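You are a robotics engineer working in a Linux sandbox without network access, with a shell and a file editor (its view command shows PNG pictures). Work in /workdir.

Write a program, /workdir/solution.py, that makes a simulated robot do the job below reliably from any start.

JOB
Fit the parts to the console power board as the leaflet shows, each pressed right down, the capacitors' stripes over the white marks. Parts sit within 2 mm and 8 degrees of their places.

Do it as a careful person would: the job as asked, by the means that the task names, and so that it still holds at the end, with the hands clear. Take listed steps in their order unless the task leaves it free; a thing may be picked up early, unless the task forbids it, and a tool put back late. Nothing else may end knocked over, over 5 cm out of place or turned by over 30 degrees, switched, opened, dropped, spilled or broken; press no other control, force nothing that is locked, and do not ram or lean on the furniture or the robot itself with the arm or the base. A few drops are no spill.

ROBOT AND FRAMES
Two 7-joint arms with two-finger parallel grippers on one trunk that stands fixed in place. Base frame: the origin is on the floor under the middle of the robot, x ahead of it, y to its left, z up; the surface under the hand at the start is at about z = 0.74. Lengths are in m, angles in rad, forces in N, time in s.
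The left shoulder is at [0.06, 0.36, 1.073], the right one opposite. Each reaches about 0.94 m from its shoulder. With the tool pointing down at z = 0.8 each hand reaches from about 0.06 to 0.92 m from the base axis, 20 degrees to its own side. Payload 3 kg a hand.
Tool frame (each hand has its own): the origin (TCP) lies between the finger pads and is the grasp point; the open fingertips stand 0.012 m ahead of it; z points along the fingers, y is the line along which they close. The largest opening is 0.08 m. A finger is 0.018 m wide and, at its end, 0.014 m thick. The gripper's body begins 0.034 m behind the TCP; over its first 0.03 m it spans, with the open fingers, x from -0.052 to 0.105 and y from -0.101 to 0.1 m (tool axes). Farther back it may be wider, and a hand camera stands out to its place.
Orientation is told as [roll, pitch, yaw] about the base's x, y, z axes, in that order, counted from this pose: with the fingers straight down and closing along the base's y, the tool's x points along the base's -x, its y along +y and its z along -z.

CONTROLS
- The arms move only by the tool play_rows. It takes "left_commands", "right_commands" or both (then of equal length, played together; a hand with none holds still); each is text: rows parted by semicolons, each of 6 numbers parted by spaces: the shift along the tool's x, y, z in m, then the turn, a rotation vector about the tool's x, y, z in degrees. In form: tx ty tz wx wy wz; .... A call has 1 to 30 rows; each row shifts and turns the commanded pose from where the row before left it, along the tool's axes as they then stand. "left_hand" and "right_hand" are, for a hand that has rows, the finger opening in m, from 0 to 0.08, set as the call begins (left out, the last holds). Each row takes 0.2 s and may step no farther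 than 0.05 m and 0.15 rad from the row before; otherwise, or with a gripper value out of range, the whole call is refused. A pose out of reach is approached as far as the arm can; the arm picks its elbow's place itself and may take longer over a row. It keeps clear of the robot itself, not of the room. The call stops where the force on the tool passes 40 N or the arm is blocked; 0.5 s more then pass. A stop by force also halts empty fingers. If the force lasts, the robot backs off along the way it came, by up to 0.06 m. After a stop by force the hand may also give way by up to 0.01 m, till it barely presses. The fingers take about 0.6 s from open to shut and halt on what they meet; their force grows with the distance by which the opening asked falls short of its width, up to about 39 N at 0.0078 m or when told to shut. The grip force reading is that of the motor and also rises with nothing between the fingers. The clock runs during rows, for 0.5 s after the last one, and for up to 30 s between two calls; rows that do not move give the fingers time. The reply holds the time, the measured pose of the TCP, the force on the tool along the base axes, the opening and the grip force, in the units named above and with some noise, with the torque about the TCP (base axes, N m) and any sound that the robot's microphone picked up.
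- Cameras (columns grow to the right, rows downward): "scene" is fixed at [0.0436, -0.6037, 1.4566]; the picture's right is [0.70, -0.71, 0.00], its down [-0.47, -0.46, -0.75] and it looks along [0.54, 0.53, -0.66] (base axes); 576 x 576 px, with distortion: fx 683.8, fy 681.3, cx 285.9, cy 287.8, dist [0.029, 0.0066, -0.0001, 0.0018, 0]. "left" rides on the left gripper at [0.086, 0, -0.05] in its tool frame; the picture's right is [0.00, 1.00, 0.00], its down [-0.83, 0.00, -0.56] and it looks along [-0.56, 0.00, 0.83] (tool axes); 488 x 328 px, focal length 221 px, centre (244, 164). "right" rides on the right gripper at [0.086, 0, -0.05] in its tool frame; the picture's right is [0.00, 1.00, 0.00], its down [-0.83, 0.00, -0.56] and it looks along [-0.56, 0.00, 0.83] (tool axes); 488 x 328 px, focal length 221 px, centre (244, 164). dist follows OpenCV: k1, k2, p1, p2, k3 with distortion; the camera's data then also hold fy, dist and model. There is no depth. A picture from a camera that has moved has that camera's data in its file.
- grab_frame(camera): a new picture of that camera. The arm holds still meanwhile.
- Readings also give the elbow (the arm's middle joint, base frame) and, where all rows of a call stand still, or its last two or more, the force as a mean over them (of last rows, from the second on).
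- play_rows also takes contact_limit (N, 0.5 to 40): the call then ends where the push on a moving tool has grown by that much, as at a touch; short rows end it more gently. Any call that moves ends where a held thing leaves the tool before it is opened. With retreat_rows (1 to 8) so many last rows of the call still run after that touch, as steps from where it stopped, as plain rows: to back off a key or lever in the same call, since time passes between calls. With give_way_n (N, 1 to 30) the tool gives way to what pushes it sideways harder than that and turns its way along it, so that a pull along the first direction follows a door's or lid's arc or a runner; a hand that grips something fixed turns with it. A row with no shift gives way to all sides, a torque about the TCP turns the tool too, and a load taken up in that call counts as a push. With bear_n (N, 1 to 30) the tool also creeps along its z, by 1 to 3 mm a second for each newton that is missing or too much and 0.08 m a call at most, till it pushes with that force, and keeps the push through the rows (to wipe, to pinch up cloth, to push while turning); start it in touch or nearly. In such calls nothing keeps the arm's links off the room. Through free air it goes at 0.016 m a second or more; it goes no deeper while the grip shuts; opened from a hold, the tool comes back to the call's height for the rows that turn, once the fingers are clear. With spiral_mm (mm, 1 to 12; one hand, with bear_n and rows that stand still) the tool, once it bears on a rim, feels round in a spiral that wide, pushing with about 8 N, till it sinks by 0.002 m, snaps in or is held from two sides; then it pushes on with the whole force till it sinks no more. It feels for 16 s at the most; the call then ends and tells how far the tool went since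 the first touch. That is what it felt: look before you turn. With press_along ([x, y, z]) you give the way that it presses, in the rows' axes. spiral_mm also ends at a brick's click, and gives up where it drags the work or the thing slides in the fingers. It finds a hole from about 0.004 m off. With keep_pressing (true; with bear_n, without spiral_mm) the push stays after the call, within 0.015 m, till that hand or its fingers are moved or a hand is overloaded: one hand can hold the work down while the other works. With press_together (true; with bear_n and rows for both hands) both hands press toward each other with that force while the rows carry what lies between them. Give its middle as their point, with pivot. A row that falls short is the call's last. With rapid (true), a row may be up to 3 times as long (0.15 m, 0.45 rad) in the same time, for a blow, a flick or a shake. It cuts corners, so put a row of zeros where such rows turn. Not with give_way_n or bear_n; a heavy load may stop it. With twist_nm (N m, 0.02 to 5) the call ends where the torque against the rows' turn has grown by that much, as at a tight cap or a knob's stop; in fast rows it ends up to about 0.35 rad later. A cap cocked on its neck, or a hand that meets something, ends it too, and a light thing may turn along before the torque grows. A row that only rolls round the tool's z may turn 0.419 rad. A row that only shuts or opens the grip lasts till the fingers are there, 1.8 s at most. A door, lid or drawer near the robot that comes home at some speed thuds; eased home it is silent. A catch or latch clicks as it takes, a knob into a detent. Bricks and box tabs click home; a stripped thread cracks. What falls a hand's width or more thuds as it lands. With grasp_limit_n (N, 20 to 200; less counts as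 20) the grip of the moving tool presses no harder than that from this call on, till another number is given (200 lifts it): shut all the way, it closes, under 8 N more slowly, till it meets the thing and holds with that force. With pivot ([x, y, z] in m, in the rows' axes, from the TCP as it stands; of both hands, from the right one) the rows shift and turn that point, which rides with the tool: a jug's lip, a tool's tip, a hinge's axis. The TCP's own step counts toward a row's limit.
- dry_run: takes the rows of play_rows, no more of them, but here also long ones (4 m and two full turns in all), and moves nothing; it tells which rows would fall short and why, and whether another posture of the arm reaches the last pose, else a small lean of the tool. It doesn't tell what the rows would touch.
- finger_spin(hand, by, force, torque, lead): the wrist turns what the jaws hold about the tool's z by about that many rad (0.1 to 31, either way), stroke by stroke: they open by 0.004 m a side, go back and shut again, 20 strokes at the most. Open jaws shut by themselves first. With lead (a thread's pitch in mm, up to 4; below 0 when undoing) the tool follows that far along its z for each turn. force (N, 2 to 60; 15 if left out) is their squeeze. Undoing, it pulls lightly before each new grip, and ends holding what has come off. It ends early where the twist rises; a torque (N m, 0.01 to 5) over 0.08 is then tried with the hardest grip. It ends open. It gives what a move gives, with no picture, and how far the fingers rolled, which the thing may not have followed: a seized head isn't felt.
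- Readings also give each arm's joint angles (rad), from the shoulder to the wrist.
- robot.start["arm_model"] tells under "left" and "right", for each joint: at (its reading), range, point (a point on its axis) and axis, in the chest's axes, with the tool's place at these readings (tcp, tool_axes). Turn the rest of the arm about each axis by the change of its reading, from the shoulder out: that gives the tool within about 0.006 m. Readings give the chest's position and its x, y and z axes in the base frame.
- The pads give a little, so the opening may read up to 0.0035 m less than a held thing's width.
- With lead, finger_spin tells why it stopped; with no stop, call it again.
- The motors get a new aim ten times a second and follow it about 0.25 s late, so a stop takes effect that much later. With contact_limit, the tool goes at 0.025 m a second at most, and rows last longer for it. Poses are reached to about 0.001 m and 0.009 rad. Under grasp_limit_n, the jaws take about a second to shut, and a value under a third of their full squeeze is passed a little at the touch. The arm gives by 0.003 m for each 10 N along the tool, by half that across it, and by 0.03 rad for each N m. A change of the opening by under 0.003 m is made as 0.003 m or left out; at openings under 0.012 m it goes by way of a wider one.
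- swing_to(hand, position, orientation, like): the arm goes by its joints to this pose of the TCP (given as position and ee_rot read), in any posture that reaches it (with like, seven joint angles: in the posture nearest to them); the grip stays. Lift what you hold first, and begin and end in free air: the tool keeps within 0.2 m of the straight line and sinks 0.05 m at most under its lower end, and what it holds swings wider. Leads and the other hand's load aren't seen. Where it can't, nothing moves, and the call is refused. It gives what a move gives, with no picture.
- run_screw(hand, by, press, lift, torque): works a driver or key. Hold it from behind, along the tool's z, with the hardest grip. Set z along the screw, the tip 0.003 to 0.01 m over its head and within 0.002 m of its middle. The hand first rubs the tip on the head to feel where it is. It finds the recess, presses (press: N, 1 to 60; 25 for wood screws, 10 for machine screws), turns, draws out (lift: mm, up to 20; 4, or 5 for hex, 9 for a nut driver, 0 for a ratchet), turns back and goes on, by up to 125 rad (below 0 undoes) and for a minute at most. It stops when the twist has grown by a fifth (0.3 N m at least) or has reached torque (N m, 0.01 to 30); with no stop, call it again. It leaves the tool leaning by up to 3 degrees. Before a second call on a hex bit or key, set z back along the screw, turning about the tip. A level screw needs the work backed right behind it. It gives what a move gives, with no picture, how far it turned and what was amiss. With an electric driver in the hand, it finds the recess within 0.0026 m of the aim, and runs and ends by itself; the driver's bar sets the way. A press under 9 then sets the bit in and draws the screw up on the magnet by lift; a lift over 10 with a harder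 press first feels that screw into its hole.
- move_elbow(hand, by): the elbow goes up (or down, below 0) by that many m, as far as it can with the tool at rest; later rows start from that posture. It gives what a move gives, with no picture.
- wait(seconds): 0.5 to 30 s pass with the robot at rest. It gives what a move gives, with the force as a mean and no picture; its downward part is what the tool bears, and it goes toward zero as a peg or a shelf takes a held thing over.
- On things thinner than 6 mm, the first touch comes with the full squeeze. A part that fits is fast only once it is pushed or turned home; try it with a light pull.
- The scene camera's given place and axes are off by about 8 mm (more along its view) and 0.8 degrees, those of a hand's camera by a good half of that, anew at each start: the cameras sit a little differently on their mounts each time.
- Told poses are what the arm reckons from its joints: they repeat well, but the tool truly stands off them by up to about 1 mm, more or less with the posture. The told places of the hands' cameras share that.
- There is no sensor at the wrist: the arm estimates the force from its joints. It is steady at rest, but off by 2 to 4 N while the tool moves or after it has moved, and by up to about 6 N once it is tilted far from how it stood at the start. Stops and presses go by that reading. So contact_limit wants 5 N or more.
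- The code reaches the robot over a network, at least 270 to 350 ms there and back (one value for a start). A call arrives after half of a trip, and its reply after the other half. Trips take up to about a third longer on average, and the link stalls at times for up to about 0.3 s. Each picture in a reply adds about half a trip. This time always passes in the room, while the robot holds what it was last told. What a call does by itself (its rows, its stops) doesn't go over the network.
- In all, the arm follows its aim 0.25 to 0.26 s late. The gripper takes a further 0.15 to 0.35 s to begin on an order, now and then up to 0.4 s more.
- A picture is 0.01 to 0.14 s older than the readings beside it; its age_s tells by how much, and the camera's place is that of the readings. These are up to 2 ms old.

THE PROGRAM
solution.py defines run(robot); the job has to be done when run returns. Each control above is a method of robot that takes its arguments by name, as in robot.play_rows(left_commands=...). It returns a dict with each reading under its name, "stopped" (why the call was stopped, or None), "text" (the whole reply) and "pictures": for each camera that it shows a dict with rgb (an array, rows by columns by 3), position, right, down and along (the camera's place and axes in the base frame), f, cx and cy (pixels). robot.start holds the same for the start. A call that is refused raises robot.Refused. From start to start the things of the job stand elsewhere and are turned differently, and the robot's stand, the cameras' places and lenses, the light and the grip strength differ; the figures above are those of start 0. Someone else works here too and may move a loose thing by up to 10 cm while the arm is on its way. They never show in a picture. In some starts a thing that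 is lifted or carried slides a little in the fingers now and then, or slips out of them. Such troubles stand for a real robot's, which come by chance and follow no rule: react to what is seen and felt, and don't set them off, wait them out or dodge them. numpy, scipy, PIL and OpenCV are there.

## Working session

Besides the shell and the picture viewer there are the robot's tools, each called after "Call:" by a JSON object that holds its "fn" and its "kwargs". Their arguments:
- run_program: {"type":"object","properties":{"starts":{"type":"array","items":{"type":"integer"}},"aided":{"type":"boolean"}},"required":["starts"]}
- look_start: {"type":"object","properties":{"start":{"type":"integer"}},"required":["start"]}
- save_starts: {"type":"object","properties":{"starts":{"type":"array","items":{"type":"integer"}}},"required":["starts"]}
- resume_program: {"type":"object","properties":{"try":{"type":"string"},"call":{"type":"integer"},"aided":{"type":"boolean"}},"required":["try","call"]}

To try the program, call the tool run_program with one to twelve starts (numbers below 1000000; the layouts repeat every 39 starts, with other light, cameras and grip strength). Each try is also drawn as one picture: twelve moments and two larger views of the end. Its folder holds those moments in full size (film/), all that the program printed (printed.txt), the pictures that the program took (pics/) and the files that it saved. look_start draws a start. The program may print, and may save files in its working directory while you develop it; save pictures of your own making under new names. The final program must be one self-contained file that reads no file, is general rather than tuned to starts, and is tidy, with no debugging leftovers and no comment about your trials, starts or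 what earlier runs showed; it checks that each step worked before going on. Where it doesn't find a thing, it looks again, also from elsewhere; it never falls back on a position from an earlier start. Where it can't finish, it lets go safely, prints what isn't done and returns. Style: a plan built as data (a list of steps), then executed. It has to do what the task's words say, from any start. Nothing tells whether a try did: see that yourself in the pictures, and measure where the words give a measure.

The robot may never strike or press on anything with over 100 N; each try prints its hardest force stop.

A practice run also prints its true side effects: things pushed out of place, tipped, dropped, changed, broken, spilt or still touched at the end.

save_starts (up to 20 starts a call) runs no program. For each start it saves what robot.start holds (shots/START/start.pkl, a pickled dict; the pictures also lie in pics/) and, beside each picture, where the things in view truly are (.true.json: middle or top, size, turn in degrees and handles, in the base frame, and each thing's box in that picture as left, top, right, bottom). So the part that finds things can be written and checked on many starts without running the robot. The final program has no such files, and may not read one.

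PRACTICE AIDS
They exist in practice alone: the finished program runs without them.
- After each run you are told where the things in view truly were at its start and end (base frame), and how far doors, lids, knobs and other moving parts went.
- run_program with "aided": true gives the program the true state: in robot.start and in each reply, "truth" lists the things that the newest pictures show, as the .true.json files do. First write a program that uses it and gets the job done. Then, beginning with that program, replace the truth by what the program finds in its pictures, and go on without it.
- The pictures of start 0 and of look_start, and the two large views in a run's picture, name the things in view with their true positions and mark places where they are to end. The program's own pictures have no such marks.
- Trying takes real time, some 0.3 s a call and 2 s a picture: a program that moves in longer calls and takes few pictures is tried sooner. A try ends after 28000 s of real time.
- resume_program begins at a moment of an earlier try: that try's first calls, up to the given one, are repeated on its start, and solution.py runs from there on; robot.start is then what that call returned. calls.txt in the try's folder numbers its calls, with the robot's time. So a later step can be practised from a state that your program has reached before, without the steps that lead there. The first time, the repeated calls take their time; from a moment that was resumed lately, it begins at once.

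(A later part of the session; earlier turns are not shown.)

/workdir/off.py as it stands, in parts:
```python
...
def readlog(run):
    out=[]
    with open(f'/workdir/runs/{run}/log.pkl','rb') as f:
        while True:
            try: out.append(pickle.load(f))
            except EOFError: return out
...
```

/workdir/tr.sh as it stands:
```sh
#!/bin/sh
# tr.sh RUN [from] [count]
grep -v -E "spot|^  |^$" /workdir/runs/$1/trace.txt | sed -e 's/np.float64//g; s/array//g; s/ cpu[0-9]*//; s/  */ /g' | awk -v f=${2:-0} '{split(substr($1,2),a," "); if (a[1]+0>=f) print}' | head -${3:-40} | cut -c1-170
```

```bash
cd /workdir && cat src/70_bench.py
```

```text
# ---------------------------------------------------------------------------------- the bench

PAD_BOXES = [((x - width / 2, x + width / 2), (y - depth / 2, y + depth / 2), (0, 9)) for (x, y), (width, depth) in PADS]
MAT_BOX, TICKET_BOX = (330, 150, (-8, 0)), ((-319, -241), (143, 148), (0, 47))
TRAY_SOLIDS = sum((solid(*sides) for sides in PAD_BOXES + [MAT_BOX, TICKET_BOX]), solid(900, (-178, 600), (-40, -8)))
TRAY_SHAPE = Shape([face for sides in PAD_BOXES for face in box(*sides, "pad")] + box(*MAT_BOX, "pad", top="mat")
                   + box(*TICKET_BOX, "other") + box((-462, 500), (-173, 330), (-9, -8), "table"))
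BOARD_SOLIDS = solid(119, 69, (-18, 1))
BOARD_SHAPE = Shape(box(112, 63, (-1, 0), "board") + box(121, 71, (-18, -8), "other") + box(116, 66, (-8, -1), "other"))
LEAFLET_LEAN = pose(rotation=turn(X, -20))
LEAFLET_SOLIDS = (solid(210, (0, 6), (0, 282)).at(LEAFLET_LEAN) + solid(210, (0, 193), (0, 8))
                  + solid(210, (-30, 0), (0, 282)).at(pose(193 * MM * Y, turn(X, 20))))
SURE = 40.0                     # the lead from which it is clear which way round a part is
LEAFLET_SHAPE = Shape(prism(0, [(-3, 0), (195, 0), (96, 268)], -212, 212, "other"))


@dataclass(eq=False)
class Part:
    """A part: its kind, and its pose in the frame of the base or of the tool that holds it."""
    name: str
    pose: np.ndarray
    gain: float = 0.0           # the area (mm2) that it explains in a picture
    share: float = 0.0          # the same as a share of its outline
    merit: float = 0.0          # the gain over all pictures, the pins counting fourfold
    end_lead: float = 0.0       # by how much all pictures so far favour it over itself upside down
    spin_lead: float = 0.0      # and over itself turned about its own axis
    planted: bool = False       # it stands with its pins in the holes of a pad

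    @property
    def middle(self):
        return apply(self.pose, KINDS[self.name].middle)

    @property
    def credible(self):
        return self.gain > 15 and self.share > 0.45 * KINDS[self.name].distinct

    @property
    def standing(self):
        """How it compares with other explanations of the same spot; a part is likely to stand on its own pad."""
        return 1.3 * self.gain + 10 if self.planted else self.gain


def fitted_part(part, views, **options):
    """The part at the pose near its present one that fits the pictures best."""
    kind = KINDS[part.name]
    T, areas = fit_shape(kind.shape, part.pose, views, **options)
    gain, cover = areas.sum(0)
    pins = sum(sign * compare(piece, T, view, steps=False, whole=kind.shape)[0][0]
               for sign, piece in ((1, kind.shape), (-1, kind.body)) for view in views)
    return replace(part, pose=T, gain=gain / max(1, np.count_nonzero(areas[:, 1])), share=gain / max(cover, 1.0),
                   merit=gain + 3 * pins)


def refined(part, views, **options):
    return fitted_part(part, views, stages=(1, 0.5, 0, 0, 0), **options)


def best_turned(part, rotations, views, **options):
    """The part that fits the pictures best after one of these turns about its middle, told in its own axes."""
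    kind = KINDS[part.name]
    poses = [part.pose @ pose(kind.middle - rotation @ kind.middle, rotation) for rotation in rotations]
    if len(poses) > 2:
        poses.sort(key=lambda T: -sum(compare(kind.shape, T, view, 0.7, False)[0][0] for view in views))
    return max((refined(replace(part, pose=T), views, **options) for T in poses[:2]), key=lambda rival: rival.merit)


def best_lying(part, views):
    """The part as it is, or laid level on one of its sides and turned by quarters, as fits the pictures best."""
    kind = KINDS[part.name]
    if kind.round:
        return best_turned(part, [turn(part.pose[2, :3], angle) for angle in range(0, 360, 90)], views)
    level = levelled(part)
    up = level[2, :3]
    spins = [R for R in Rotation.create_group("O").as_matrix() if any(up @ R @ rest[2] > 0.9 for rest in resting_turns(kind))]
    rivals = [fitted_part(Part(part.name, level @ pose(kind.middle - R @ kind.middle, R)), views, stages=(1,)) for R in spins]
    rivals.sort(key=lambda rival: -rival.merit)
    return max((refined(rival, views) for rival in [part, *rivals[:3]]), key=lambda rival: rival.merit)


def levelled(part):
    """The pose of a part when it is tipped about its middle on to the nearest of its sides."""
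    up = part.pose[2, :3]
    side = part.pose[:3, np.argmax(np.abs(up))] * np.sign(up[np.argmax(np.abs(up))])
    tip = Rotation.align_vectors([Z], [side])[0].as_matrix()
    return pose(part.middle - tip @ part.middle, tip) @ part.pose


def best_spun(part, views, **options):
    """The part as it is, or turned about its own axis if the views make up for its lead."""
    kind = KINDS[part.name]
    if kind.either_way:
        return replace(part, spin_lead=np.inf)
    if kind.round:
        part = best_turned(part, [turn(Z, angle) for angle in range(-30, 31, 10)], views, **options)
    rival = best_turned(part, [turn(Z, angle) for angle in (range(60, 301, 15) if kind.round else [180])], views, **options)
    lead = part.merit - rival.merit + min(part.spin_lead, 2 * SURE)
    trace("    spin", round(part.merit), round(rival.merit), round(angle_between(part.pose, rival.pose)), "had", round(min(999, part.spin_lead)), "now", round(lead))  # DBG
    return replace(part if lead > 0 else rival, spin_lead=abs(lead))


def best_way_round(part, views, **options):
    """The part as it is, or turned in one of the ways that look nearly alike if the views make up for its leads."""
    part = best_spun(part, views, **options)
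    flips = [turn(Z, angle) @ turn(X, 180) for angle in range(0, 360, 20 if KINDS[part.name].round else 180)]
    rival = best_turned(part, flips, views, **options)
    lead = part.merit - rival.merit + min(part.end_lead, 2 * SURE)
    trace("    ends", round(part.merit), round(rival.merit), "had", round(min(999, part.end_lead)), "now", round(lead))  # DBG
    if lead > 0:
        return replace(part, end_lead=lead)
    return best_spun(replace(rival, end_lead=-lead, spin_lead=0.0), views, **options)


def align(guess, inner, outer, views, images, reach, swing=4.0):
    """The pose on the table at which the images are highest at `inner` points and lowest at `outer` ones."""
    for step, shift, twist, spin in ((6 * MM, reach, 2.0, swing), (2 * MM, 6 * MM, 0.8, 1.6), (0.7 * MM, 1.4 * MM, 0.25, 0.5)):
        shifts, yaws = (np.arange(-round(limit / unit), round(limit / unit) + 1) * unit
                        for limit, unit in ((shift, step), (spin, twist)))
        poses = guess @ np.array([pose((x, y, 0), turn(Z, yaw)) for yaw in yaws for x in shifts for y in shifts])
        scores = np.zeros(len(poses))
        for batch in np.array_split(np.arange(len(poses)), len(yaws)):
            sides = [points @ poses[batch, :3, :3].transpose(0, 2, 1) + poses[batch, None, :3, 3] for points in (inner, outer)]
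            for view, image in zip(views, images):
                (high, seen), (low, also_seen) = (view.sample(image, points) for points in sides)
                scores[batch] += np.sum(np.tanh(high - low) * (seen & also_seen), 1)
        guess = poses[np.argmax(scores)]
    return guess


class Bench:
    """What is known of the things on the table."""

    def __init__(self, board):
        self.board = board
        self.tray = board @ pose((0, -40 * MM, -BOARD_HEIGHT))
        self.leaflet = board @ pose((0, 118.5 * MM, -BOARD_HEIGHT - MAT_THICKNESS))
        self.leaflet_found = False
        self.loose = []
        self.fitted = []
        self.fumbles = []           # poses of the tool at which it failed to take a part
        self.refuted = []           # kinds and points of parts that a closer look did not bear out

    def seat(self, place):
        """The pose of the part that belongs on a footprint."""
        return self.board @ pose((*np.array(PLACES[place][1]) * MM, 0))

    def fixtures(self):
        shifts = [0.0] if self.leaflet_found else [-0.12, 0.12]
        solids = (TRAY_SOLIDS.at(self.tray) + BOARD_SOLIDS.at(self.board)
                  + LEAFLET_SOLIDS.at([self.leaflet @ pose(shift * X) for shift in shifts]))
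        for place in self.fitted:
            solids += part_solids(PLACES[place][0], False).at(self.seat(place))
        return solids

    def obstacles(self, *but):
        return sum((part_solids(part.name).at(part.pose) for part in self.loose if part not in but), self.fixtures())

    def locate_tray(self, views):
        """The tray, by its dark pads on the green mat."""
        sides = np.array([(1, 0), (-1, 0), (0, 1), (0, -1)])
        inner, outer = (np.array([[*np.add(middle, side * (np.array(size) / 2 + margin)), height]
                                  for middle, size in PADS for side in sides]) * MM
                        for margin, height in ((-2, 9), (2, 0)))
        images = [-2.5 * blurred(view.colours[..., 1], 1.2) for view in views]
        self.tray = align(self.tray, inner, outer, views, images, 0.05)

    def locate_leaflet(self, views):
        """The leaflet, by its white margin."""
        inner, outer = (apply(LEAFLET_LEAN, np.array(
            [(side * (210 + margin), 0, height) for side in (-1, 1) for height in range(10, 150, 12)]
            + [(along, 0, 2 - margin) for along in range(-200, 201, 25)]) * MM) for margin in (-4, 4))
        images = [6 * np.log(blurred(view.rgb[..., 0] + np.float32(20), 0.8)) for view in views]
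        self.leaflet = align(self.leaflet, inner, outer, views, images, 0.11)
        self.leaflet_found = True

    def locate_board(self, views):
        """The board, by the edge of its deep green."""
        edge = [((x, side * 63), (0, side)) for x in range(-100, 101, 10) for side in (1, -1)]
        edge += [((side * 112, y), (side, 0)) for y in range(-50, 51, 6) for side in (1, -1)]
        inner, outer = (np.array([[*np.add(point, np.multiply(out, margin)), 0] for point, out in edge]) * MM
                        for margin in (-3, 3))
        images = [blurred(3 * np.log((view.colours[..., 1] + 0.1) / (view.colours[..., 0] + 0.1)), 1.0) for view in views]
        self.board = align(self.board, inner, outer, views, images, 0.11, 20)

    def track_board(self, view):
        """Follow the board, which gives a little to every press, by the free footprints in a view.

        Returns False if footprints should show there and none does."""
        marks, expected = [], 0
        for place in PLACES.keys() - self.fitted:
            centre = np.array(PLACES[place][1]) * MM
            half = (np.array(KINDS[PLACES[place][0]].size[:2]) / 2 + 3) * MM
            grid = [[*(centre + half * share), 0] for share in itertools.product((-0.7, 0, 0.7), repeat=2)]
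            away = np.linalg.norm(self.seat(place)[:3, 3] - view.camera[:3, 3])
            if away < 0.22 and view.sample(view.ground, apply(self.board, grid))[1].sum() >= 5:
                offset, score = match_print(view, self.board, centre, half, 8 * MM, 0.35 * MM)
                expected += 1
                marks += [(*centre, *offset, 0.25 * MM * (away / 0.12) ** 2)] if score > 0.55 else []
                trace("      mark", place, offset * 1e3, round(score, 2), round(away, 2))  # DBG
        if not marks or len(marks) < expected / 3:
            return not expected
        x, y, dx, dy, spread = np.transpose(sorted(marks))

        def errors(v):
            return np.r_[(v[0] - v[2] * y - dx) / spread, (v[1] + v[2] * x - dy) / spread, v / (4 * MM, 4 * MM, 0.01)]

        u, v, angle = least_squares(errors, [np.median(dx), np.median(dy), 0], loss="soft_l1", x_scale=(MM, MM, 0.01)).x
        self.board = self.board @ pose((u, v, 0), turn(Z, np.degrees(angle)))
        trace("  board moved", np.array([u * 1e3, v * 1e3, np.degrees(angle)]), len(marks))  # DBG
        return True

    def backdrop(self, view):
        """Note in a view what it shows where no loose part lies, and what may hide one."""
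        things = [(TRAY_SHAPE, self.tray), (BOARD_SHAPE, self.board), (LEAFLET_SHAPE, self.leaflet)]
        things += [(KINDS[PLACES[place][0]].shape, self.seat(place)) for place in self.fitted]
        window = (0, 0, *view.rgb.shape[1::-1])
        ground, nearest = np.zeros(view.rgb.shape[:2], np.uint8), np.zeros(view.rgb.shape[:2], np.float32)
        for shape, T in things:
            labels, nearness = draw(shape, inverse(view.camera) @ T, view.lens, window)
            codes = np.array([0] + [GROUNDS.index(name if name in GROUNDS else "other") for name in shape.materials], np.uint8)
            ground, nearest = np.where(nearness > nearest, codes[labels], ground), np.maximum(nearness, nearest)
        flat = np.isin(ground, [GROUNDS.index(name) for name in ("table", "mat", "board")])
        view.hidden = np.maximum(view.hidden, np.where(flat, 0, nearest / (1 + 4 * MM * nearest)))
        view.ground = ground.copy()
        view.ground[(ground == GROUNDS.index("board")) & (print_in_view(view, self.board) > 40)] = GROUNDS.index("other")
        for name, width in (("other", 7), ("pad", 3)):
            code = GROUNDS.index(name)
            view.ground[cv2.dilate((ground == code).astype(np.uint8), np.ones((width, width), np.uint8)) > 0] = code
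        return view

    def levels(self, point, reach):
        """The heights of what a part may rest on within reach of a point."""
        spot = apply(inverse(self.tray), point)[:2]
        inside_mat = min(TRAY_HALF - np.abs(spot))
        inside_board = min(BOARD_HALF - np.abs(apply(inverse(self.board), point)[:2]))
        inside_pad = max(min(np.array(size) * MM / 2 - np.abs(spot - np.array(middle) * MM)) for middle, size in PADS)
        choices = ((-MAT_THICKNESS, inside_mat < reach), (0.0, inside_mat > -reach and inside_board < reach),
                   (PAD_HEIGHT, inside_pad > -reach / 2), (BOARD_HEIGHT, inside_board > -reach))
        return [self.tray[2, 3] + height for height, possible in choices if possible]

    def is_safe(self, point, floor):
        """Whether a part that rests at that height can be slid to a point without tipping over an edge."""
        u, v, _ = apply(inverse(self.tray), point)
        inside_mat = min(TRAY_HALF - np.abs([u, v]))
        return abs(u) < 0.42 and -0.135 < v < 0.3 and (inside_mat > 8 * MM or floor < self.tray[2, 3] - 4 * MM)

    def oddities(self, views, centre, half):
        """Points of the table at which the views show something that is not accounted for."""
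        step, heights = 2 * MM, (2 * MM, 9 * MM, 16 * MM)
        plain = [GROUNDS.index(name) for name in ("table", "mat", "pad")]
        total = np.zeros((len(heights), *(np.round(2 * half[::-1] / step).astype(int) + 1), 2), np.float32)
        for view in views:
            smooth = blurred(view.colours, 0.7)
            scores = material_scores(smooth, view.ground == GROUNDS.index("pad"))
            ripple = blurred(np.abs(smooth[..., 1] - blurred(smooth[..., 1], 3)), 1.5)
            table, mat = (cv2.erode((view.ground == GROUNDS.index(name)).astype(np.uint8), np.ones((9, 9), np.uint8))
                          for name in ("table", "mat"))
            odd = np.maximum(scores[..., -1] - mat * scores[..., NAMES.index("mat")], table * np.minimum(4 * ripple, 0.6))
            for part in self.loose:
                labels = draw(KINDS[part.name].shape, inverse(view.camera) @ part.pose, view.lens, (0, 0, *odd.shape[::-1]))[0]
                odd[cv2.dilate(labels, np.ones((7, 7), np.uint8)) > 0] = 0
            usable = np.isin(view.ground, plain) & (view.hidden * (view.camera[2, 3] - self.tray[2, 3] - 0.03) < 1)
            image = np.dstack([odd * usable, usable]).astype(np.float32)
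            total += np.array([view.flat(image, self.tray @ pose(height * Z), centre, half, step) for height in heights])
        level = np.max([blurred(layer[..., 0] / np.maximum(layer[..., 1], 0.9), 2) for layer in total], 0)
        rows, columns = np.nonzero((level == cv2.dilate(level, np.ones((13, 13), np.uint8))) & (level > 0.2))
        order = np.argsort(-level[rows, columns])
        spots = np.column_stack([columns, rows])[order] * step + centre - half
        return apply(self.tray, np.column_stack([spots, np.full(len(spots), 8 * MM)]))

    @staticmethod
    def best_views(views, point, count=4):
        """The nearest views that show a point and the space round it."""
        around = point + 12 * MM * np.array([X, Y, -X, -Y]) + 4 * MM * Z
        good = [view for view in views if view.sample(view.ground, around)[1].sum() >= 3]
        return sorted(good, key=lambda view: np.sum((view.camera[:3, 3] - point) ** 2) / (view.camera[2, 3] - point[2]))[:count]

    def planted(self, names, views, point, reach):
        """The parts, each in its likeliest turn, that could stand with their pins in a pad near a point."""
        parts = []
        for (middle, size), name in itertools.product(PADS, names):
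            kind, top = KINDS[name], self.tray @ pose(np.array([*middle, 9]) * MM)
            yaws = [yaw for yaw in range(0, 180 if kind.either_way else 360, 90)
                    if np.allclose(np.roll(size, yaw // 90), np.add(kind.size[:2], 8), atol=0.5)]
            if yaws and np.linalg.norm((top[:3, 3] - point)[:2]) < reach + 5 * MM:
                on_pad = Shape(kind.faces + box(kind.size[0] / 2 + 4, kind.size[1] / 2 + 4, (-9, 0), "black"))
                poses = [fit_shape(on_pad, top @ pose(rotation=turn(Z, yaw)), views, (3, 3, 0.1, 0.1, 0.1, 0.3),
                                   stages=(1.5, 1, 0.5, 0))[0] for yaw in yaws]
                *rivals, best = sorted((fitted_part(Part(name, T), views, stages=()) for T in poses), key=lambda part: part.merit)
                lead = best.merit - rivals[-1].merit if rivals else np.inf
                parts.append(replace(best, end_lead=np.inf, spin_lead=lead, planted=True))
        return parts

    def identify(self, names, views, point, reach):
        """The kind and pose of part that explains the views round a point best, or None."""
        fixed = self.fixtures()
        proposals = [Part(name, T) for _, name, T in propose(names, views, point[:2], reach, self.levels(point, reach))
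                     if gaps(part_solids(name, False), T, fixed)[0] > -7 * MM]
        kinds = list(dict.fromkeys(part.name for part in proposals))
        tries = [part for kind, count in zip(kinds, (3, 2, 2, 1) if len(kinds) > 1 else (5,))
                 for part in [part for part in proposals if part.name == kind][:count]]
        rough = sorted((fitted_part(part, views, stages=(1.5, 1.5, 1, 0.5, 0)) for part in tries), key=lambda part: -part.gain)
        found = [part for part in (refined(part, views) for part in rough[:2]) if self.can_rest(part)]
        return max(found + self.planted(names, views, point, reach), key=lambda part: part.standing, default=None)

    def can_rest(self, part):
        """Whether a part lies on the fixed things, neither deep inside them nor in the air."""
        fixed = self.fixtures()
        return (gaps(part_solids(part.name, False), part.pose, fixed)[0] > -5 * MM
                and gaps(part_solids(part.name), part.pose, fixed)[0] < 6 * MM)

    def clashes(self, part):
        """The loose parts that would share their room with this one."""
        body = part_solids(part.name, False)
        return [other for other in self.loose
                if gaps(body, part.pose, part_solids(other.name, False).at(other.pose))[0] < -4 * MM]

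    def admit(self, part):
        """Count a part among the loose ones, unless it is doubtful or another explains its place better."""
        if part and part.credible and all(part.standing > rival.standing for rival in self.clashes(part)):
            self.loose = [other for other in self.loose if other not in self.clashes(part)] + [part]

    def discover(self, views, centre, half):
        """Add the parts that the views show in a region of the tray's frame and that are not yet known."""
        for spot in self.oddities(views, np.asarray(centre), np.asarray(half)):
            near = self.best_views(views, spot)
            if near and all(np.linalg.norm((part.middle - spot)[:2]) > 16 * MM for part in self.loose):
                part = self.identify(self.wanted(), near, spot, 12 * MM)
                trace("  spot", spot * 1e3, len(near), part and (part.name, part.middle * 1e3, round(part.gain), round(part.share, 2), part.planted))  # DBG
                self.admit(part)

    def comb(self, name, views, centre, half):
        """Try one kind of part all over a region of the tray's frame, also where it would not stand out."""
        found, pitch = [], 0.06
        counts = np.ceil(2 * np.asarray(half) / pitch)
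        for offset in itertools.product(*(np.arange(count) - (count - 1) / 2 for count in counts)):
            spot = apply(self.tray, (*(centre + pitch * np.array(offset)), BOARD_HEIGHT + 8 * MM))
            near = self.best_views(views, spot)
            part = self.identify([name], near, spot, pitch / 2) if len(near) > 1 else None
            if part and part.credible and not self.clashes(part) and not self.is_refuted(part):
                found.append(part)
                trace("  combed", part.middle * 1e3, round(part.gain), round(part.share, 2))  # DBG
        self.admit(max(found, key=lambda part: part.gain, default=None))

    def is_refuted(self, part):
        return any(name == part.name and np.linalg.norm(point - part.middle) < 12 * MM for name, point in self.refuted)

    def review(self, views, target):
        """Check the parts round a target against new, close views; return the target as it now lies, or None."""
        point = target.middle
        self.loose = [part for part in self.loose if part is not target]
        for part in list(self.loose):
            near = self.best_views(views, part.middle)
            if near and np.linalg.norm(part.middle - point) < 0.08:
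                fresh = fitted_part(part, near, stages=(1, 0.5, 0) if len(near) > 1 and not part.planted else ())
                self.loose.remove(part)
                self.loose += [fresh] if fresh.credible or (part.planted and fresh.gain > 0) else []
        near = self.best_views(views, point)
        if len(near) > 1:
            kept = fitted_part(Part(target.name, target.pose), near)
            options = [kept if self.can_rest(kept) else None, self.identify(self.wanted(), near, point, 7 * MM)]
            self.admit(max(filter(None, options), key=lambda part: part.standing, default=None))
        self.discover(views, apply(inverse(self.tray), point)[:2], (0.09, 0.09))
        for part in self.candidates(target.name):
            near = self.best_views(views, part.middle)
            if np.linalg.norm(part.middle - point) < 25 * MM and len(near) > 1:
                self.loose.remove(part)
                if not part.planted:
                    part = best_way_round(best_lying(Part(part.name, part.pose), near), near)
                trace("  review", part.name, part.middle * 1e3, part.pose[2, :3], round(part.gain), round(part.share, 2), part.planted, round(min(part.spin_lead, 999)))  # DBG
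                self.loose.append(part)
                return part
        self.refuted.append((target.name, point))
        return None

    def candidates(self, name):
        """The loose parts of a kind, the most convincing first, and no more than there can be."""
        parts = sorted((part for part in self.loose if part.name == name), key=lambda part: -part.share)
        return parts[:sum(kind == name and place not in self.fitted for place, (kind, _) in PLACES.items())]

    def near(self, point):
        """The loose parts that may keep the fingers from a point, the nearest first."""
        parts = sorted((part for name in self.wanted() for part in self.candidates(name)),
                       key=lambda part: np.linalg.norm(part.middle - point))
        return [part for part in parts if np.linalg.norm(part.middle - point) < 45 * MM and part.middle[2] > point[2] - 5 * MM]

    def wanted(self):
        """The kinds of the parts that are not yet fitted."""
        return list(dict.fromkeys(kind for place, (kind, _) in PLACES.items() if place not in self.fitted))
```

```bash
cd /workdir && cat src/65_arms.py; ls runs | tail -14; cat off.py
```

```text
# --------------------------------------------------------------------------------------- arms

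OPEN = 0.08
CAMERA_PLACE = np.array([0.086, 0.0, -0.05])
CAMERA_AXIS = np.array([-0.5625, 0.0, 0.8268])


class Trouble(Exception):
    """A step did not go as planned."""


class Chain:
    """The joints of one arm, to tell beforehand what it can reach."""

    def __init__(self, model, chest):
        self.zero = np.array(model["at"])
        self.low, self.high = np.transpose(model["range"])
        self.low[3] = 0.5
        self.points = apply(chest, model["point"])
        self.axes = np.array(model["axis"]) @ chest[:3, :3].T
        self.axes /= np.linalg.norm(self.axes, axis=1, keepdims=True)
        self.home = chest @ pose(model["tcp"], frame(model["tool_axes"][2], model["tool_axes"][0]))

    def forward(self, joints):
        """The tool's pose and its Jacobian."""
        R, shift = np.eye(3), np.zeros(3)
        axes, points = np.empty((2, 7, 3))
        for i, angle in enumerate(joints - self.zero):
            axes[i], points[i] = R @ self.axes[i], R @ self.points[i] + shift
            R = R @ cv2.Rodrigues(self.axes[i] * angle)[0]
            shift = points[i] - R @ self.points[i]
        T = pose(shift, R) @ self.home
        return T, np.vstack([np.cross(axes, T[:3, 3] - points).T, axes.T])

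    def follow(self, joints, path):
        """The joint angles at the end of a path of poses, or None if the arm cannot follow it."""
        for goal in path:
            for _ in range(8):
                T, J = self.forward(joints)
                error = np.r_[goal[:3, 3] - T[:3, 3], cv2.Rodrigues(goal[:3, :3] @ T[:3, :3].T)[0].ravel()]
                if np.linalg.norm(error) < 4e-3:
                    break
                ease = np.clip(np.minimum(joints - self.low, self.high - joints) / 0.4, 0.15, 1)
                pull = -0.15 * joints * (np.arange(7) == 2)
                step = pull + ease * (J.T @ np.linalg.solve((J * ease) @ J.T + 2e-4 * np.eye(6), error - J @ pull))
                joints = np.clip(joints + step / max(1, np.abs(step).max() / 0.5), self.low + 0.06, self.high - 0.06)
            else:
                return None
        return joints

    def strain(self, joints):
        """From 0 in an easy posture to about 1 at the end of a joint's range."""
        room = np.minimum(joints - self.low, self.high - joints) / np.r_[np.full(6, 0.5), 0.25]
        return np.sum(np.clip(1 - room, 0, 1) ** 2) + max(0.0, abs(joints[2]) - 0.8)


def yaw_and_lean(T):
    """A tool's orientation as a turn about the vertical (degrees) and a lean (rotation vector)."""
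    axis = np.cross(-Z, T[:3, 2])
    lean = axis * np.arctan2(np.linalg.norm(axis), -T[2, 2]) / max(np.linalg.norm(axis), 1e-9)
    level = cv2.Rodrigues(-lean)[0] @ T[:3, :3] @ FINGERS_DOWN
    return np.degrees(np.arctan2(level[1, 0], level[0, 0])), lean


def nearest_turn(angle, near):
    return near + (angle - near + 180) % 360 - 180


def yaw_change(start, goal):
    return nearest_turn(yaw_and_lean(goal)[0] - yaw_and_lean(start)[0], 0)


def straight(start, goal, stride=0.035, twist=7.0):
    """Poses along the straight way to a goal, the start left out."""
    count = int(max(1, np.ceil(distance(start, goal) / stride), np.ceil(angle_between(start, goal) / twist)))
    return [between(start, goal, (i + 1) / count) for i in range(count)]


def sweep(start, goal, yaw, stride=0.035, twist=7.0):
    """Poses along the straight way to a goal on which the tool turns by that many degrees about the vertical."""
    (first, lean), (_, last_lean) = yaw_and_lean(start), yaw_and_lean(goal)
    turning = np.hypot(yaw, np.degrees(np.linalg.norm(last_lean - lean)))
    count = int(max(1, np.ceil(distance(start, goal) / stride), np.ceil(turning / twist)))
    return [pose(start[:3, 3] + share * (goal[:3, 3] - start[:3, 3]),
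                 cv2.Rodrigues(lean + share * (last_lean - lean))[0] @ pointing(first + share * yaw))
            for share in np.arange(1, count + 1) / count]


class Arm:
    """One arm: its newest readings, its aim, its camera's calibration and what it holds."""

    def __init__(self, hand, start):
        self.hand = hand
        self.side = SIDE[hand]
        self.chain = Chain(start["arm_model"][hand], pose(start["chest position"], np.transpose(start["chest axes"])))
        self.park = pose((0.50, 0.45 * self.side, 1.01), pointing())
        self.offset = np.zeros(3)   # of the tool from where the readings put it
        self.card = None
        self.load = None            # the part that it holds, posed in the tool frame
        self.span = OPEN            # the opening at which the fingers met that part
        self.misses = 0             # moves that went wrong since it took that part
        self.mishaps = []           # poses at which a move went wrong
        self.read(start)
        self.aim = self.tool
        picture = start["pictures"][hand]
        self.eye = inverse(self.tool) @ pose(picture["position"], frame(picture["along"], picture["right"]))
        self.rest = self.chain.follow(self.joints, straight(self.tool, self.park))

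    def read(self, reply):
        rotation = Rotation.from_euler("xyz", reply[f"{self.hand}_ee_rot"]).as_matrix() @ FINGERS_DOWN
        self.tool = pose(reply[f"{self.hand}_position"] + self.offset, rotation)
        self.joints = np.array(reply[f"{self.hand}_joint angles"])
        self.opening = reply[f"{self.hand}_opening"]
        self.force = np.array(reply[f"{self.hand}_contact_force"])

    def solids(self):
        """The hand with its load, in the tool frame."""
        hand = HAND_BODY + finger_solids(self.opening)
        return hand + part_solids(self.load.name).at(self.load.pose) if self.load else hand

    def bearing(self, T):
        x, y, _ = T[:3, 3] - self.chain.points[0]
        return np.degrees(np.arctan2(y, x))

    def ways_round(self, joints, start, goal):
        """The turns about the vertical by which the tool can get to a goal, easiest first: (strain, degrees, joints)."""
        short, ways = yaw_change(start, goal), []
        for yaw in (short, short - np.copysign(360, short)):
            wrist = joints[6] + self.side * np.radians(yaw - self.bearing(goal) + self.bearing(start))
            if self.chain.low[6] - 0.8 < wrist < self.chain.high[6] + 0.8:
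                end = self.chain.follow(joints, sweep(start, goal, yaw, 0.12, 25))
                ways += [] if end is None else [(self.chain.strain(end), yaw, end)]
        return sorted(ways, key=lambda way: way[0] + 0.0005 * abs(way[1]))

    def strain_at(self, goal):
        """How awkward a pose is for this arm; infinite if it is out of reach or too far on the other's side."""
        across = -self.side * apply(goal, -0.1 * Z)[1]
        if across > 0.22:
            return np.inf
        joints = self.rest.copy()
        joints[0] -= self.side * np.radians(self.bearing(goal) - self.bearing(self.park))
        ways = self.ways_round(joints, self.chain.forward(joints)[0], goal)
        return ways[0][0] + 2 * max(0.0, across) if ways else np.inf

    def bad_luck(self, goal):
        """How often something went wrong at about this pose."""
        return sum(distance(T, goal) < 0.075 and angle_between(T, goal) < 11 for T in self.mishaps)

    def rows(self, path):
        """A path from the present aim in the robot's notation."""
        steps = (to_vector(inverse(last) @ goal) for last, goal in zip([self.aim, *path], path))
        text = "; ".join(" ".join(f"{value:.6f}" for value in (*step[:3], *np.degrees(step[3:]))) for step in steps)
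        return {f"{self.hand}_commands": text}


class Rig:
    """The robot: moves along lists of poses, works the fingers and takes pictures."""

    def __init__(self, robot):
        self.robot = robot
        self.arms = {hand: Arm(hand, robot.start) for hand in HANDS}
        self.missing = None         # the name of a part that went missing, and where it was last known to be

    def other(self, arm):
        return self.arms[OTHER[arm.hand]]

    def take(self, reply):
        for arm in self.arms.values():
            arm.read(reply)
            if distance(arm.tool, arm.aim) > 6 * MM or angle_between(arm.tool, arm.aim) > 2.5:
                arm.aim = arm.tool
        for arm in self.arms.values():
            if arm.load and arm.opening < 0.5 * arm.span:
                self.missing = arm.load.name, arm.tool[:3, 3]
                arm.load, arm.aim = None, arm.tool
                raise Trouble(f"the part slipped out of the {arm.hand} hand")
        return reply

    def play(self, arm, path, opening=None, **options):
        """Send the tool through the poses, one row each, and return the last reply."""
        if opening is not None:
            options[f"{arm.hand}_hand"] = float(np.clip(opening, 0, OPEN))
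        for first in range(0, len(path), 30):
            rows, arm.aim = arm.rows(path[first:first + 30]), path[first:first + 30][-1]
            try:
                reply = self.take(self.robot.play_rows(**rows, **options))
            except self.robot.Refused as refusal:
                arm.aim = arm.tool
                raise Trouble(f"the robot refused a move: {refusal}") from refusal
            if reply["stopped"] or "bear_n" in options or arm.aim is arm.tool:
                arm.aim = arm.tool
                break
        return reply

    def can_follow(self, arm, path):
        text = self.robot.dry_run(**arm.rows(path[::-int(np.ceil(len(path) / 30))][::-1]))["text"]
        if text != "every row is in reach": trace("  dry:", text[text.find("("):][:150])  # DBG
        return "would" not in text

    def unwind(self, arm):
        """Bring an arm that stands at its parking place back into its easy posture."""
        if np.abs(arm.joints - arm.rest).max() > 0.35:
            with suppress(self.robot.Refused):
                self.take(self.robot.swing_to(hand=arm.hand, position=list(arm.park[:3, 3]), orientation=[0, 0, 0],
                                              like=list(arm.rest)))
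                arm.aim = arm.tool

    def move(self, arm, path, opening=None, **options):
        """Follow a path through free air and make sure that the tool got to its end."""
        reply = self.play(arm, [*path, path[-1]], opening, **options)
        if reply["stopped"]:
            raise Trouble(f"the {arm.hand} arm was stopped: {reply['stopped']}")
        if distance(arm.tool, path[-1]) > 6 * MM or angle_between(arm.tool, path[-1]) > 2.5:
            raise Trouble(f"the {arm.hand} arm fell short of its goal")

    def slide(self, arm, goal, stride=0.01, **options):
        self.move(arm, straight(arm.aim, goal, stride), **options)

    def settle(self, arm, goal):
        """Take out what friction in the joints has left between the tool and a pose close by."""
        for _ in range(2):
            if distance(arm.tool, goal) > 0.6 * MM or angle_between(arm.tool, goal) > 0.5:
                before = to_vector(inverse(goal) @ arm.tool)  # DBG
                arm.aim = arm.tool
                self.play(arm, [goal])
                trace("    settle", before * [1e3, 1e3, 1e3, 57, 57, 57], to_vector(inverse(goal) @ arm.tool) * [1e3, 1e3, 1e3, 57, 57, 57])  # DBG

    def grip(self, arm, opening):
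        """Set the fingers and wait until they are there."""
        self.play(arm, [arm.aim] * 5, opening)

    def look(self, arm, even_out=True):
        picture = self.robot.grab_frame(camera=arm.hand)["pictures"][arm.hand]
        view = View(arm.hand, picture["rgb"], np.array([picture["f"], picture["cx"], picture["cy"]]),
                    arm.tool @ arm.eye, arm.tool, arm.opening)
        view.hidden = finger_nearness(view, view.tool, view.opening)
        if arm.card is not None:
            view.colours = balanced(view.rgb, arm.card, even_out)
        return view


def viewpoint(target, away, rotation):
    """The tool pose, so turned, at which its camera looks straight at a point from that far away."""
    return pose(target - rotation @ (CAMERA_PLACE + away * CAMERA_AXIS), rotation)
017_start6
018_start7
019_start0
019_start1
019_start14
019_start17
019_start18
019_start19
019_start22
019_start24
019_start27
019_start37
019_start6
019_start7
import pickle, time, sys
from core import *
import core
np.set_printoptions(precision=2,suppress=True,linewidth=170)
def mkview(c,r):
    p=r['pictures'][c]; rd=r['read']
    R=np.column_stack([p['right'],p['down'],p['along']]); u,_,vt=np.linalg.svd(R)
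    told=pose(p['position'],u@vt)
    tool=pose(rd[c+'_position'],Rotation.from_euler('xyz',rd[c+'_ee_rot']).as_matrix()@FINGERS_DOWN)
    return View(c,p['rgb'],np.array([p['f'],p['cx'],p['cy']]),told,tool,rd[c+'_opening'])
def load(run):
    L=pickle.load(open(f'/workdir/runs/{run}/log.pkl','rb'))
    return [(t,mkview(c,r),r) for t,c,r in L if c!='scene']
def calib(L,verbose=False):
    V=[v for t,v,r in L if t=='board']
    t0=time.time(); board,sc=search_board(V[0],0.765)
    if verbose: print('search',board[:3,3]*1e3,np.degrees(np.arctan2(board[1,0],board[0,0])),sc,time.time()-t0)
    S=[]
    for v in V:
        s=sight_board(v,board)
        if s: S.append((v,s[0],s[1]))
        if verbose: print(v.hand,s and (len(s[0]),s[2][:3,3]*1e3,np.std(v.project(apply(s[2],s[0]))[0]-s[1]).round(2)))
    if verbose: print(time.time()-t0)
    board,m=calibrate(S,board)
    for t,v,r in L: v.camera=v.told@m[v.hand]
    for h in HANDS:
        if any(v.hand==h for v in V):
            card=mat_colour([v for v in V if v.hand==h])
            for t,v,r in L:
                if v.hand==h: v.colours=balanced(v.rgb,card,True)
    if verbose: print('board',board[:3,3]*1e3,np.degrees(to_vector(board)[3:]),{h:to_vector(x)*[1e3,1e3,1e3,57.3,57.3,57.3] for h,x in m.items()},time.time()-t0)
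    return board,m,S
def overlay(v,items,centre,half=50,sc=4,plain=False):
    u=np.round(v.project(centre)[0]).astype(int); x0,y0=u[0]-half,u[1]-half
    M=np.array([[sc,0,(0.5-x0)*sc-0.5],[0,sc,(0.5-y0)*sc-0.5]],float)
    im=cv2.warpAffine(v.rgb,M,(2*half*sc,2*half*sc),flags=cv2.INTER_CUBIC)
    im=(255*(im/255.)**0.7).astype(np.uint8)[...,::-1].copy()
    if not plain:
      for shape,T in items:
        lab,_=draw(shape,inverse(v.camera)@T,v.lens,(x0,y0,2*half,2*half),sc)
        e=(lab!=np.roll(lab,1,0))|(lab!=np.roll(lab,1,1))
        im[e]=(0.35*im[e]+0.65*np.array((255,0,255))).astype(np.uint8)
    return cv2.rotate(im,cv2.ROTATE_180)
def sheet(ims,n,name='v/a.png'):
    ims=list(ims)
    while len(ims)%n: ims.append(np.zeros_like(ims[0]))
    cv2.imwrite('/workdir/'+name,np.vstack([np.hstack(ims[i:i+n]) for i in range(0,len(ims),n)]))
def readlog(run):
    out=[]
    with open(f'/workdir/runs/{run}/log.pkl','rb') as f:
        while True:
            try: out.append(pickle.load(f))
            except EOFError: return out
def unpack(r):
    r=dict(r); r['pictures']={c:{**p,'rgb':cv2.imdecode(p['rgb'],1)} for c,p in r.get('pictures',{}).items()}
    return r
class Replay:
    class Refused(Exception): pass
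    def __init__(s,run,strict=True):
        s.log=readlog(run); s.start=unpack(s.log[0][2]); s.i=0; s.strict=strict
    def __getattr__(s,name):
        def call(**a):
            s.i+=1
            if s.i>=len(s.log): raise KeyboardInterrupt('end of log')
            n,b,r=s.log[s.i]
            if n!=name or (s.strict and a!=b): raise KeyboardInterrupt(f'diverged at {s.i}: {n} {str(b)[:100]} / {name} {str(a)[:100]}')
            if 'refused' in r: raise s.Refused(r['refused'])
            return unpack(r)
        return call
def views_of(run):
    out=[];last=None
    for i,(n,a,r) in enumerate(readlog(run)):
        if n=='grab_frame':
            v=mkview(a['camera'],{**unpack(r),'read':last}); v.call=i; out.append(v)
        elif 'left_position' in r: last=r
    return out
def truth_of(run):
    D={}
    for n,a,r in readlog(run):
        for t in r.get('truth',[]):
            old=[k for k in D if k[0]==t['name'] and np.linalg.norm(np.subtract(k[1],t['centre']))<0.015]
            for k in old: del D[k]
            D[t['name'],tuple(t['centre'])]=t
    return list(D.values())
import zlib
def kept(run,tags=None):
    log=readlog(run); out=[]
    with open(f'/workdir/runs/{run}/keep.pkl','rb') as f:
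        while True:
            try: tag,call,slim,things=pickle.loads(zlib.decompress(pickle.load(f)))
            except EOFError: return out
            if tags and tag not in tags: continue
            V=[]
            for d in slim:
                c,card,even=d.pop('call'),d.pop('card'),d.pop('even'); d.pop('told',0)
                v=View(**d); v.rgb=cv2.imdecode(log[c][2]['pictures'][v.hand]['rgb'],1); v.hidden=v.hidden.astype(np.float32)
                v.colours=balanced(v.rgb,card,even); v.call=c; v.card=card; v.truth=log[c][2].get('truth'); V.append(v)
            for k,t in things.items():
                if isinstance(t,dict) and 'name' in t: things[k]=mkpart(t)
                elif isinstance(t,dict) and 'board' in t:
                    B=Bench(t['board']); vars(B).update(t); B.loose=[mkpart(p) for p in t['loose']]; things[k]=B
            out.append((tag,call,V,things))
def mkpart(d): return Part(**{k:v for k,v in d.items() if k in Part.__dataclass_fields__})
```

```bash
cd /workdir && ./tr.sh 019_start7 455 30; echo ......; ./tr.sh 019_start37 405 25; echo ....; ./tr.sh 019_start37 718 25
```

```text
[455 864s] settle [ 0.34 -1.34 0.65 0.08 -0.1 0.03] [-0. -0.23 -0.11 0.08 -0.1 0.03]
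[456 866s] close in [ 0.29 -0.01 -0.7 ]
[457 867s] settle [ 0.29 -0.01 -0.7 0.08 -0.1 0.03] [-0.6 0.01 0.11 0.08 -0.1 0.03]
[458 868s] settle [-0.6 0.01 0.11 0.08 -0.1 0.03] [ 0.35 0.28 0.86 -0.16 0.36 -0.15]
[459 870s] grip 15.2 of 16.0
[468 891s] slide 1.0 [-2.66 0.12 1.35] [ 0.01 -0.61 -1.22] 0.42
[468 891s] mark C4 [-0.59 -0.36] 0.91 0.14
[468 891s] mark C5 [-0.58 -0.48] 0.91 0.14
[468 891s] mark C6 [-0.62 -0.53] 0.9 0.15
[468 891s] mark Q1 [-0.55 -0.29] 0.84 0.18
[468 891s] board moved [-0.6 -0.37 -0.05] 4
[470 894s] settle [-0.23 0.17 1.13 0.28 0. 0.25] [ 0.06 0.24 -0.27 -0. -0.4 -0.26]
[472 897s] settle [ 0.11 0.05 -0.77 -0. -0.4 -0.26] [ 0.01 0.03 -0.07 -0.06 0.29 -0.21]
[472 897s] above [-0.02 -0.02 8.57]
[473 905s] reply: stopped in row 3 (right hand): it sank and bears again, or is held from two sides; the commanded pose is now t ['the right tool went since the first tou
[473 905s] pressed [-0.42 4.48 2.67] [-0.1 -1.5 0.4]
[474 909s] pressed again [ -1.12 8.68 -11.93] [-14.5 -1.4 30. ]
[475 909s] slide 2.8 [-4.65 0.32 1.59] [ 0.15 2.43 -8.99] 0.03
[476 912s] TROUBLE the right arm fell short of its goal
[477 914s] inspect [185. 40. 120.] 5
[485 928s] spin -126 -99 73 had 141 now 53
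[485 928s] ends -126 -60 had 261 now 14
[485 928s] measure [ 0.37 -7.12 -12.82] [ 2.05 1.12 -2.93] -56 -0.22
[488 934s] spin -165 -105 87 had 141 now 21
[488 934s] ends -165 -31 had 261 now -54
[488 934s] spin 11 -21 72 had 0 now 32
[488 934s] measure [ 60.88 -157.03 -6.05] [ 1.88 3.78 -8.05] -10 -0.05
[491 939s] spin -193 -134 62 had 141 now 22
[491 939s] ends -193 -67 had 261 now -46
[491 939s] spin -28 -25 162 had 0 now -3
......
[405 744s] close in [-0.66 0.24 0.75]
[406 745s] settle [-0.66 0.24 0.75 0.22 0.39 0.19] [ 0.48 -0.24 -0.45 -0.16 0.07 -0.19]
[407 746s] settle [ 0.48 -0.24 -0.45 -0.16 0.07 -0.19] [ 0. -0.65 0.19 -0.09 0.13 -0.12]
[408 749s] grip 15.0 of 16.0
[416 767s] slide 1.9 [ 0.1 0.18 -1.17] [0.03 1.07 5.33] 0.39
[416 767s] mark Q1 [-0.22 0.42] 0.95 0.13
[416 767s] mark C3 [-0.03 0.51] 0.93 0.12
[416 767s] mark C5 [-0.16 0.43] 0.92 0.14
[416 767s] mark C4 [-0.3 0.4] 0.94 0.15
[416 767s] mark C6 [-0.24 0.48] 0.74 0.14
[416 767s] board moved [-0.16 0.45 0.03] 5
[418 770s] settle [0.32 0.27 0.99 0.17 0.23 0.09] [ 0.25 -0.26 -0.01 -0.23 -0.11 0.09]
[420 773s] settle [-0.02 0.39 -1.01 -0.28 -0.11 0.09] [ 0.33 -0.14 0.09 0.23 0.17 0.03]
[420 773s] above [-0.22 0.28 8.41]
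[421 790s] pressed [-3.92 -4.32 1.51] [-0.9 -0.9 6. ]
[422 794s] pressed again [-3.82 -3.42 0.21] [-6.7 -2.8 29.9]
[423 794s] slide 1.4 [-5.97 -0.17 3.58] [-0.04 3.85 9.94] 0.21
[424 797s] TROUBLE the right arm fell short of its goal
[424 797s] inspect [-185. 40. 120.] 4
[432 812s] spin 262 247 178 had 123 now 94
[432 812s] ends 262 144 had 160 now 197
[432 812s] measure [ 0.07 1.29 20.18] [ 2.82 -0.47 -5.55] 98 0.37
[437 821s] slide 1.8 [-2.67 0.7 1.46] [-0.02 0.61 -7.2 ] 0.33
[437 821s] mark Q1 [-0.09 -0.02] 0.96 0.14
[437 821s] mark C5 [-0.14 0.15] 0.94 0.14
....
[718 1441s] grip 21.1 of 22.0
[727 1463s] slide 2.3 [-1.22 0.26 -0.36] [ 0.29 -0.67 -1.93] 0.26
[727 1463s] mark C3 [0.08 0.01] 0.94 0.15
[727 1463s] board moved [0.07 0.01 0. ] 1
[729 1466s] settle [-0.37 0.38 -0.31 -0. 0.11 0.26] [ 0.46 -0.43 -0.11 0. 0.11 -0.26]
[730 1467s] settle [ 0.46 -0.43 -0.11 0. 0.11 -0.26] [-0.36 0.7 0.79 0. 0.11 -0.26]
[732 1470s] settle [-0.5 0.45 -0.81 0. 0.11 -0.26] [ 0.03 -0.75 0.49 -0. 0.06 0.26]
[733 1471s] settle [ 0.03 -0.75 0.49 -0. 0.06 0.26] [ 0.51 0.93 0.49 -0. 0.06 0.26]
[733 1471s] above [-0.76 -0.74 8.01]
[734 1480s] reply: stopped in row 3 (right hand): it sank and bears again, or is held from two sides; the commanded pose is now t ['the right tool went since the first to
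[734 1480s] pressed [-1.06 -2.74 -0.19] [-2.1 1. -2.5]
[735 1484s] reply: None ['heard: snap']
[735 1484s] pressed again [ -0.26 0.26 -13.49] [-7.5 -0.7 26. ]
[737 1489s] TROUBLE the right arm fell short of its goal
[740 1496s] end
```

```bash
cd /workdir && cat > c.py <<'E'
import sys
from off import *
run=sys.argv[1]; a,b=int(sys.argv[2]),int(sys.argv[3])
L=readlog(run)
for i in range(a,min(b+1,len(L))):
    n,args,r=L[i]
    if n in('dry_run',): continue
    o={k:(v if not k.endswith('commands') else f"{len(v.split(';'))}rows") for k,v in args.items()}
    h='left' if any(k.startswith('left') for k in args) or args.get('hand')=='left' else 'right'
    s=f"{i} {n} {o}"
    if h+'_position' in r:
        s+=f" | p {np.round(np.array(r[h+'_position'])*1e3,1)} f {r[h+'_contact_force']} op {r[h+'_opening']*1e3:.1f} st={r.get('stopped')}"
        t=r['text']; k=t.find('time:')
        if k>0: s+=' TEXT '+t[:k][:400].replace('\n',' ')
        if 'sound' in t: s+=' SND '+t[t.find('sound'):][:100].replace('\n',' ')
    print(s)
E
export OMP_NUM_THREADS=1 OPENBLAS_NUM_THREADS=1; python c.py 019_start7 468 480; echo; python c.py 019_start37 417 427; echo;  python c.py 019_start37 730 740
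```

```text
468 grab_frame {'camera': 'right'}
469 play_rows {'right_commands': '3rows'} | p [665.6 -57.5 815.5] f [0.3, 2.3, -2.3] op 15.2 st=None
470 play_rows {'right_commands': '1rows'} | p [665.6 -57.8 816.9] f [0.1, 2.7, -2.2] op 15.2 st=None
471 play_rows {'right_commands': '4rows', 'contact_limit': 7.0} | p [665.8 -57.8 799.9] f [-0.9, 1.7, -2.1] op 15.2 st=None
472 play_rows {'right_commands': '1rows'} | p [665.8 -57.7 799.2] f [-0.8, 1.1, -1.9] op 15.2 st=None
473 play_rows {'right_commands': '3rows', 'bear_n': 25.0, 'spiral_mm': 4, 'press_along': [np.float64(-0.0), np.float64(-0.0), np.float64(0.9999999999999999)]} | p [665.4 -53.2 793.3] f [-0.1, -1.5, 0.4] op 15.2 st=stopped in row 3 (right hand): it sank and bears again, or is held from two sides; the commanded pose is now the measured one
474 play_rows {'right_commands': '15rows', 'bear_n': 30.0, 'press_along': [np.float64(-0.010999778168008754), np.float64(8.673617379884035e-19), np.float64(0.9999395006100393)]} | p [664.7 -49.  778.7] f [-14.5, -1.4, 30.0] op 15.4 st=None
475 grab_frame {'camera': 'right'}
476 play_rows {'right_commands': '5rows'} | p [665.7 -53.  798. ] f [-0.2, 0.5, -2.2] op 15.4 st=None
477 play_rows {'right_commands': '6rows'} | p [665.7 -52.9 847.9] f [-0.8, 1.2, -1.0] op 15.4 st=None
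479 play_rows {'right_commands': '13rows'} | p [ 663.6 -188.1  879. ] f [-2.0, 2.6, -1.9] op 15.4 st=None

417 play_rows {'right_commands': '3rows'} | p [ 517.6 -107.5  817.4] f [0.7, -0.4, 0.4] op 15.0 st=None
418 play_rows {'right_commands': '1rows'} | p [ 517.1 -107.7  818.4] f [0.6, -0.6, -1.0] op 15.0 st=None
419 play_rows {'right_commands': '4rows', 'contact_limit': 7.0} | p [ 517.8 -107.8  801.9] f [0.3, -1.7, -0.2] op 15.0 st=None
420 play_rows {'right_commands': '1rows'} | p [ 517.2 -107.6  800.8] f [0.6, -0.5, 0.2] op 15.0 st=None
421 play_rows {'right_commands': '3rows', 'bear_n': 25.0, 'spiral_mm': 4, 'press_along': [np.float64(-0.0), np.float64(-0.0), np.float64(1.0)]} | p [ 513.5 -112.2  793.9] f [-0.9, -0.9, 6.0] op 15.0 st=None
422 play_rows {'right_commands': '15rows', 'bear_n': 30.0, 'press_along': [np.float64(-0.0019999986666669333), np.float64(-1.0842021724855044e-19), np.float64(0.9999980000006666)]} | p [ 513.6 -111.3  792.6] f [-6.7, -2.8, 29.9] op 14.7 st=None
423 grab_frame {'camera': 'right'}
424 play_rows {'right_commands': '5rows'} | p [ 513.  -111.5  817.1] f [-0.3, -1.7, -1.3] op 15.0 st=None
426 play_rows {'right_commands': '21rows'} | p [514.1 129.5 880.4] f [-3.2, -2.0, -0.2] op 15.0 st=None

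730 play_rows {'right_commands': '1rows'} | p [482.7 -24.4 822.3] f [-1.3, 0.1, -1.0] op 21.1 st=None
731 play_rows {'right_commands': '4rows', 'contact_limit': 7.0} | p [482.9 -24.2 806.4] f [-2.0, 0.4, -0.1] op 21.1 st=None
732 play_rows {'right_commands': '1rows'} | p [484.2 -24.4 805.1] f [-2.3, -0.5, -1.2] op 21.1 st=None
733 play_rows {'right_commands': '1rows'} | p [482.7 -25.3 805.1] f [-1.8, -0.4, -1.7] op 21.1 st=None
734 play_rows {'right_commands': '3rows', 'bear_n': 25.0, 'spiral_mm': 4, 'press_along': [np.float64(-0.0), np.float64(-0.0), np.float64(0.9999999999999999)]} | p [482.4 -27.3 796.9] f [-2.1, 1.0, -2.5] op 21.1 st=stopped in row 3 (right hand): it sank and bears again, or is held from two sides; the commanded pose is now the measured one
735 play_rows {'right_commands': '15rows', 'bear_n': 30.0, 'press_along': [np.float64(-0.003999989333341867), np.float64(0.03699126247910809), np.float64(0.9993075835725129)]} | p [483.2 -24.3 783.6] f [-7.5, -0.7, 26.0] op 21.1 st=None
736 play_rows {'right_commands': '5rows', 'right_hand': 0.0319} | p [483.2 -24.3 783.7] f [-2.5, -0.6, 0.3] op 32.0 st=None
737 play_rows {'right_commands': '6rows'} | p [480.8 -27.3 816.9] f [0.2, 0.6, -2.7] op 32.0 st=None
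738 play_rows {'right_commands': '6rows'} | p [480.7 -27.4 866.7] f [-0.1, -0.7, -1.2] op 32.0 st=None
740 play_rows {'right_commands': '16rows', 'right_hand': 0.08} | p [ 499.9 -450.1 1011.6] f [-0.2, -0.1, -0.7] op 79.4 st=None
```

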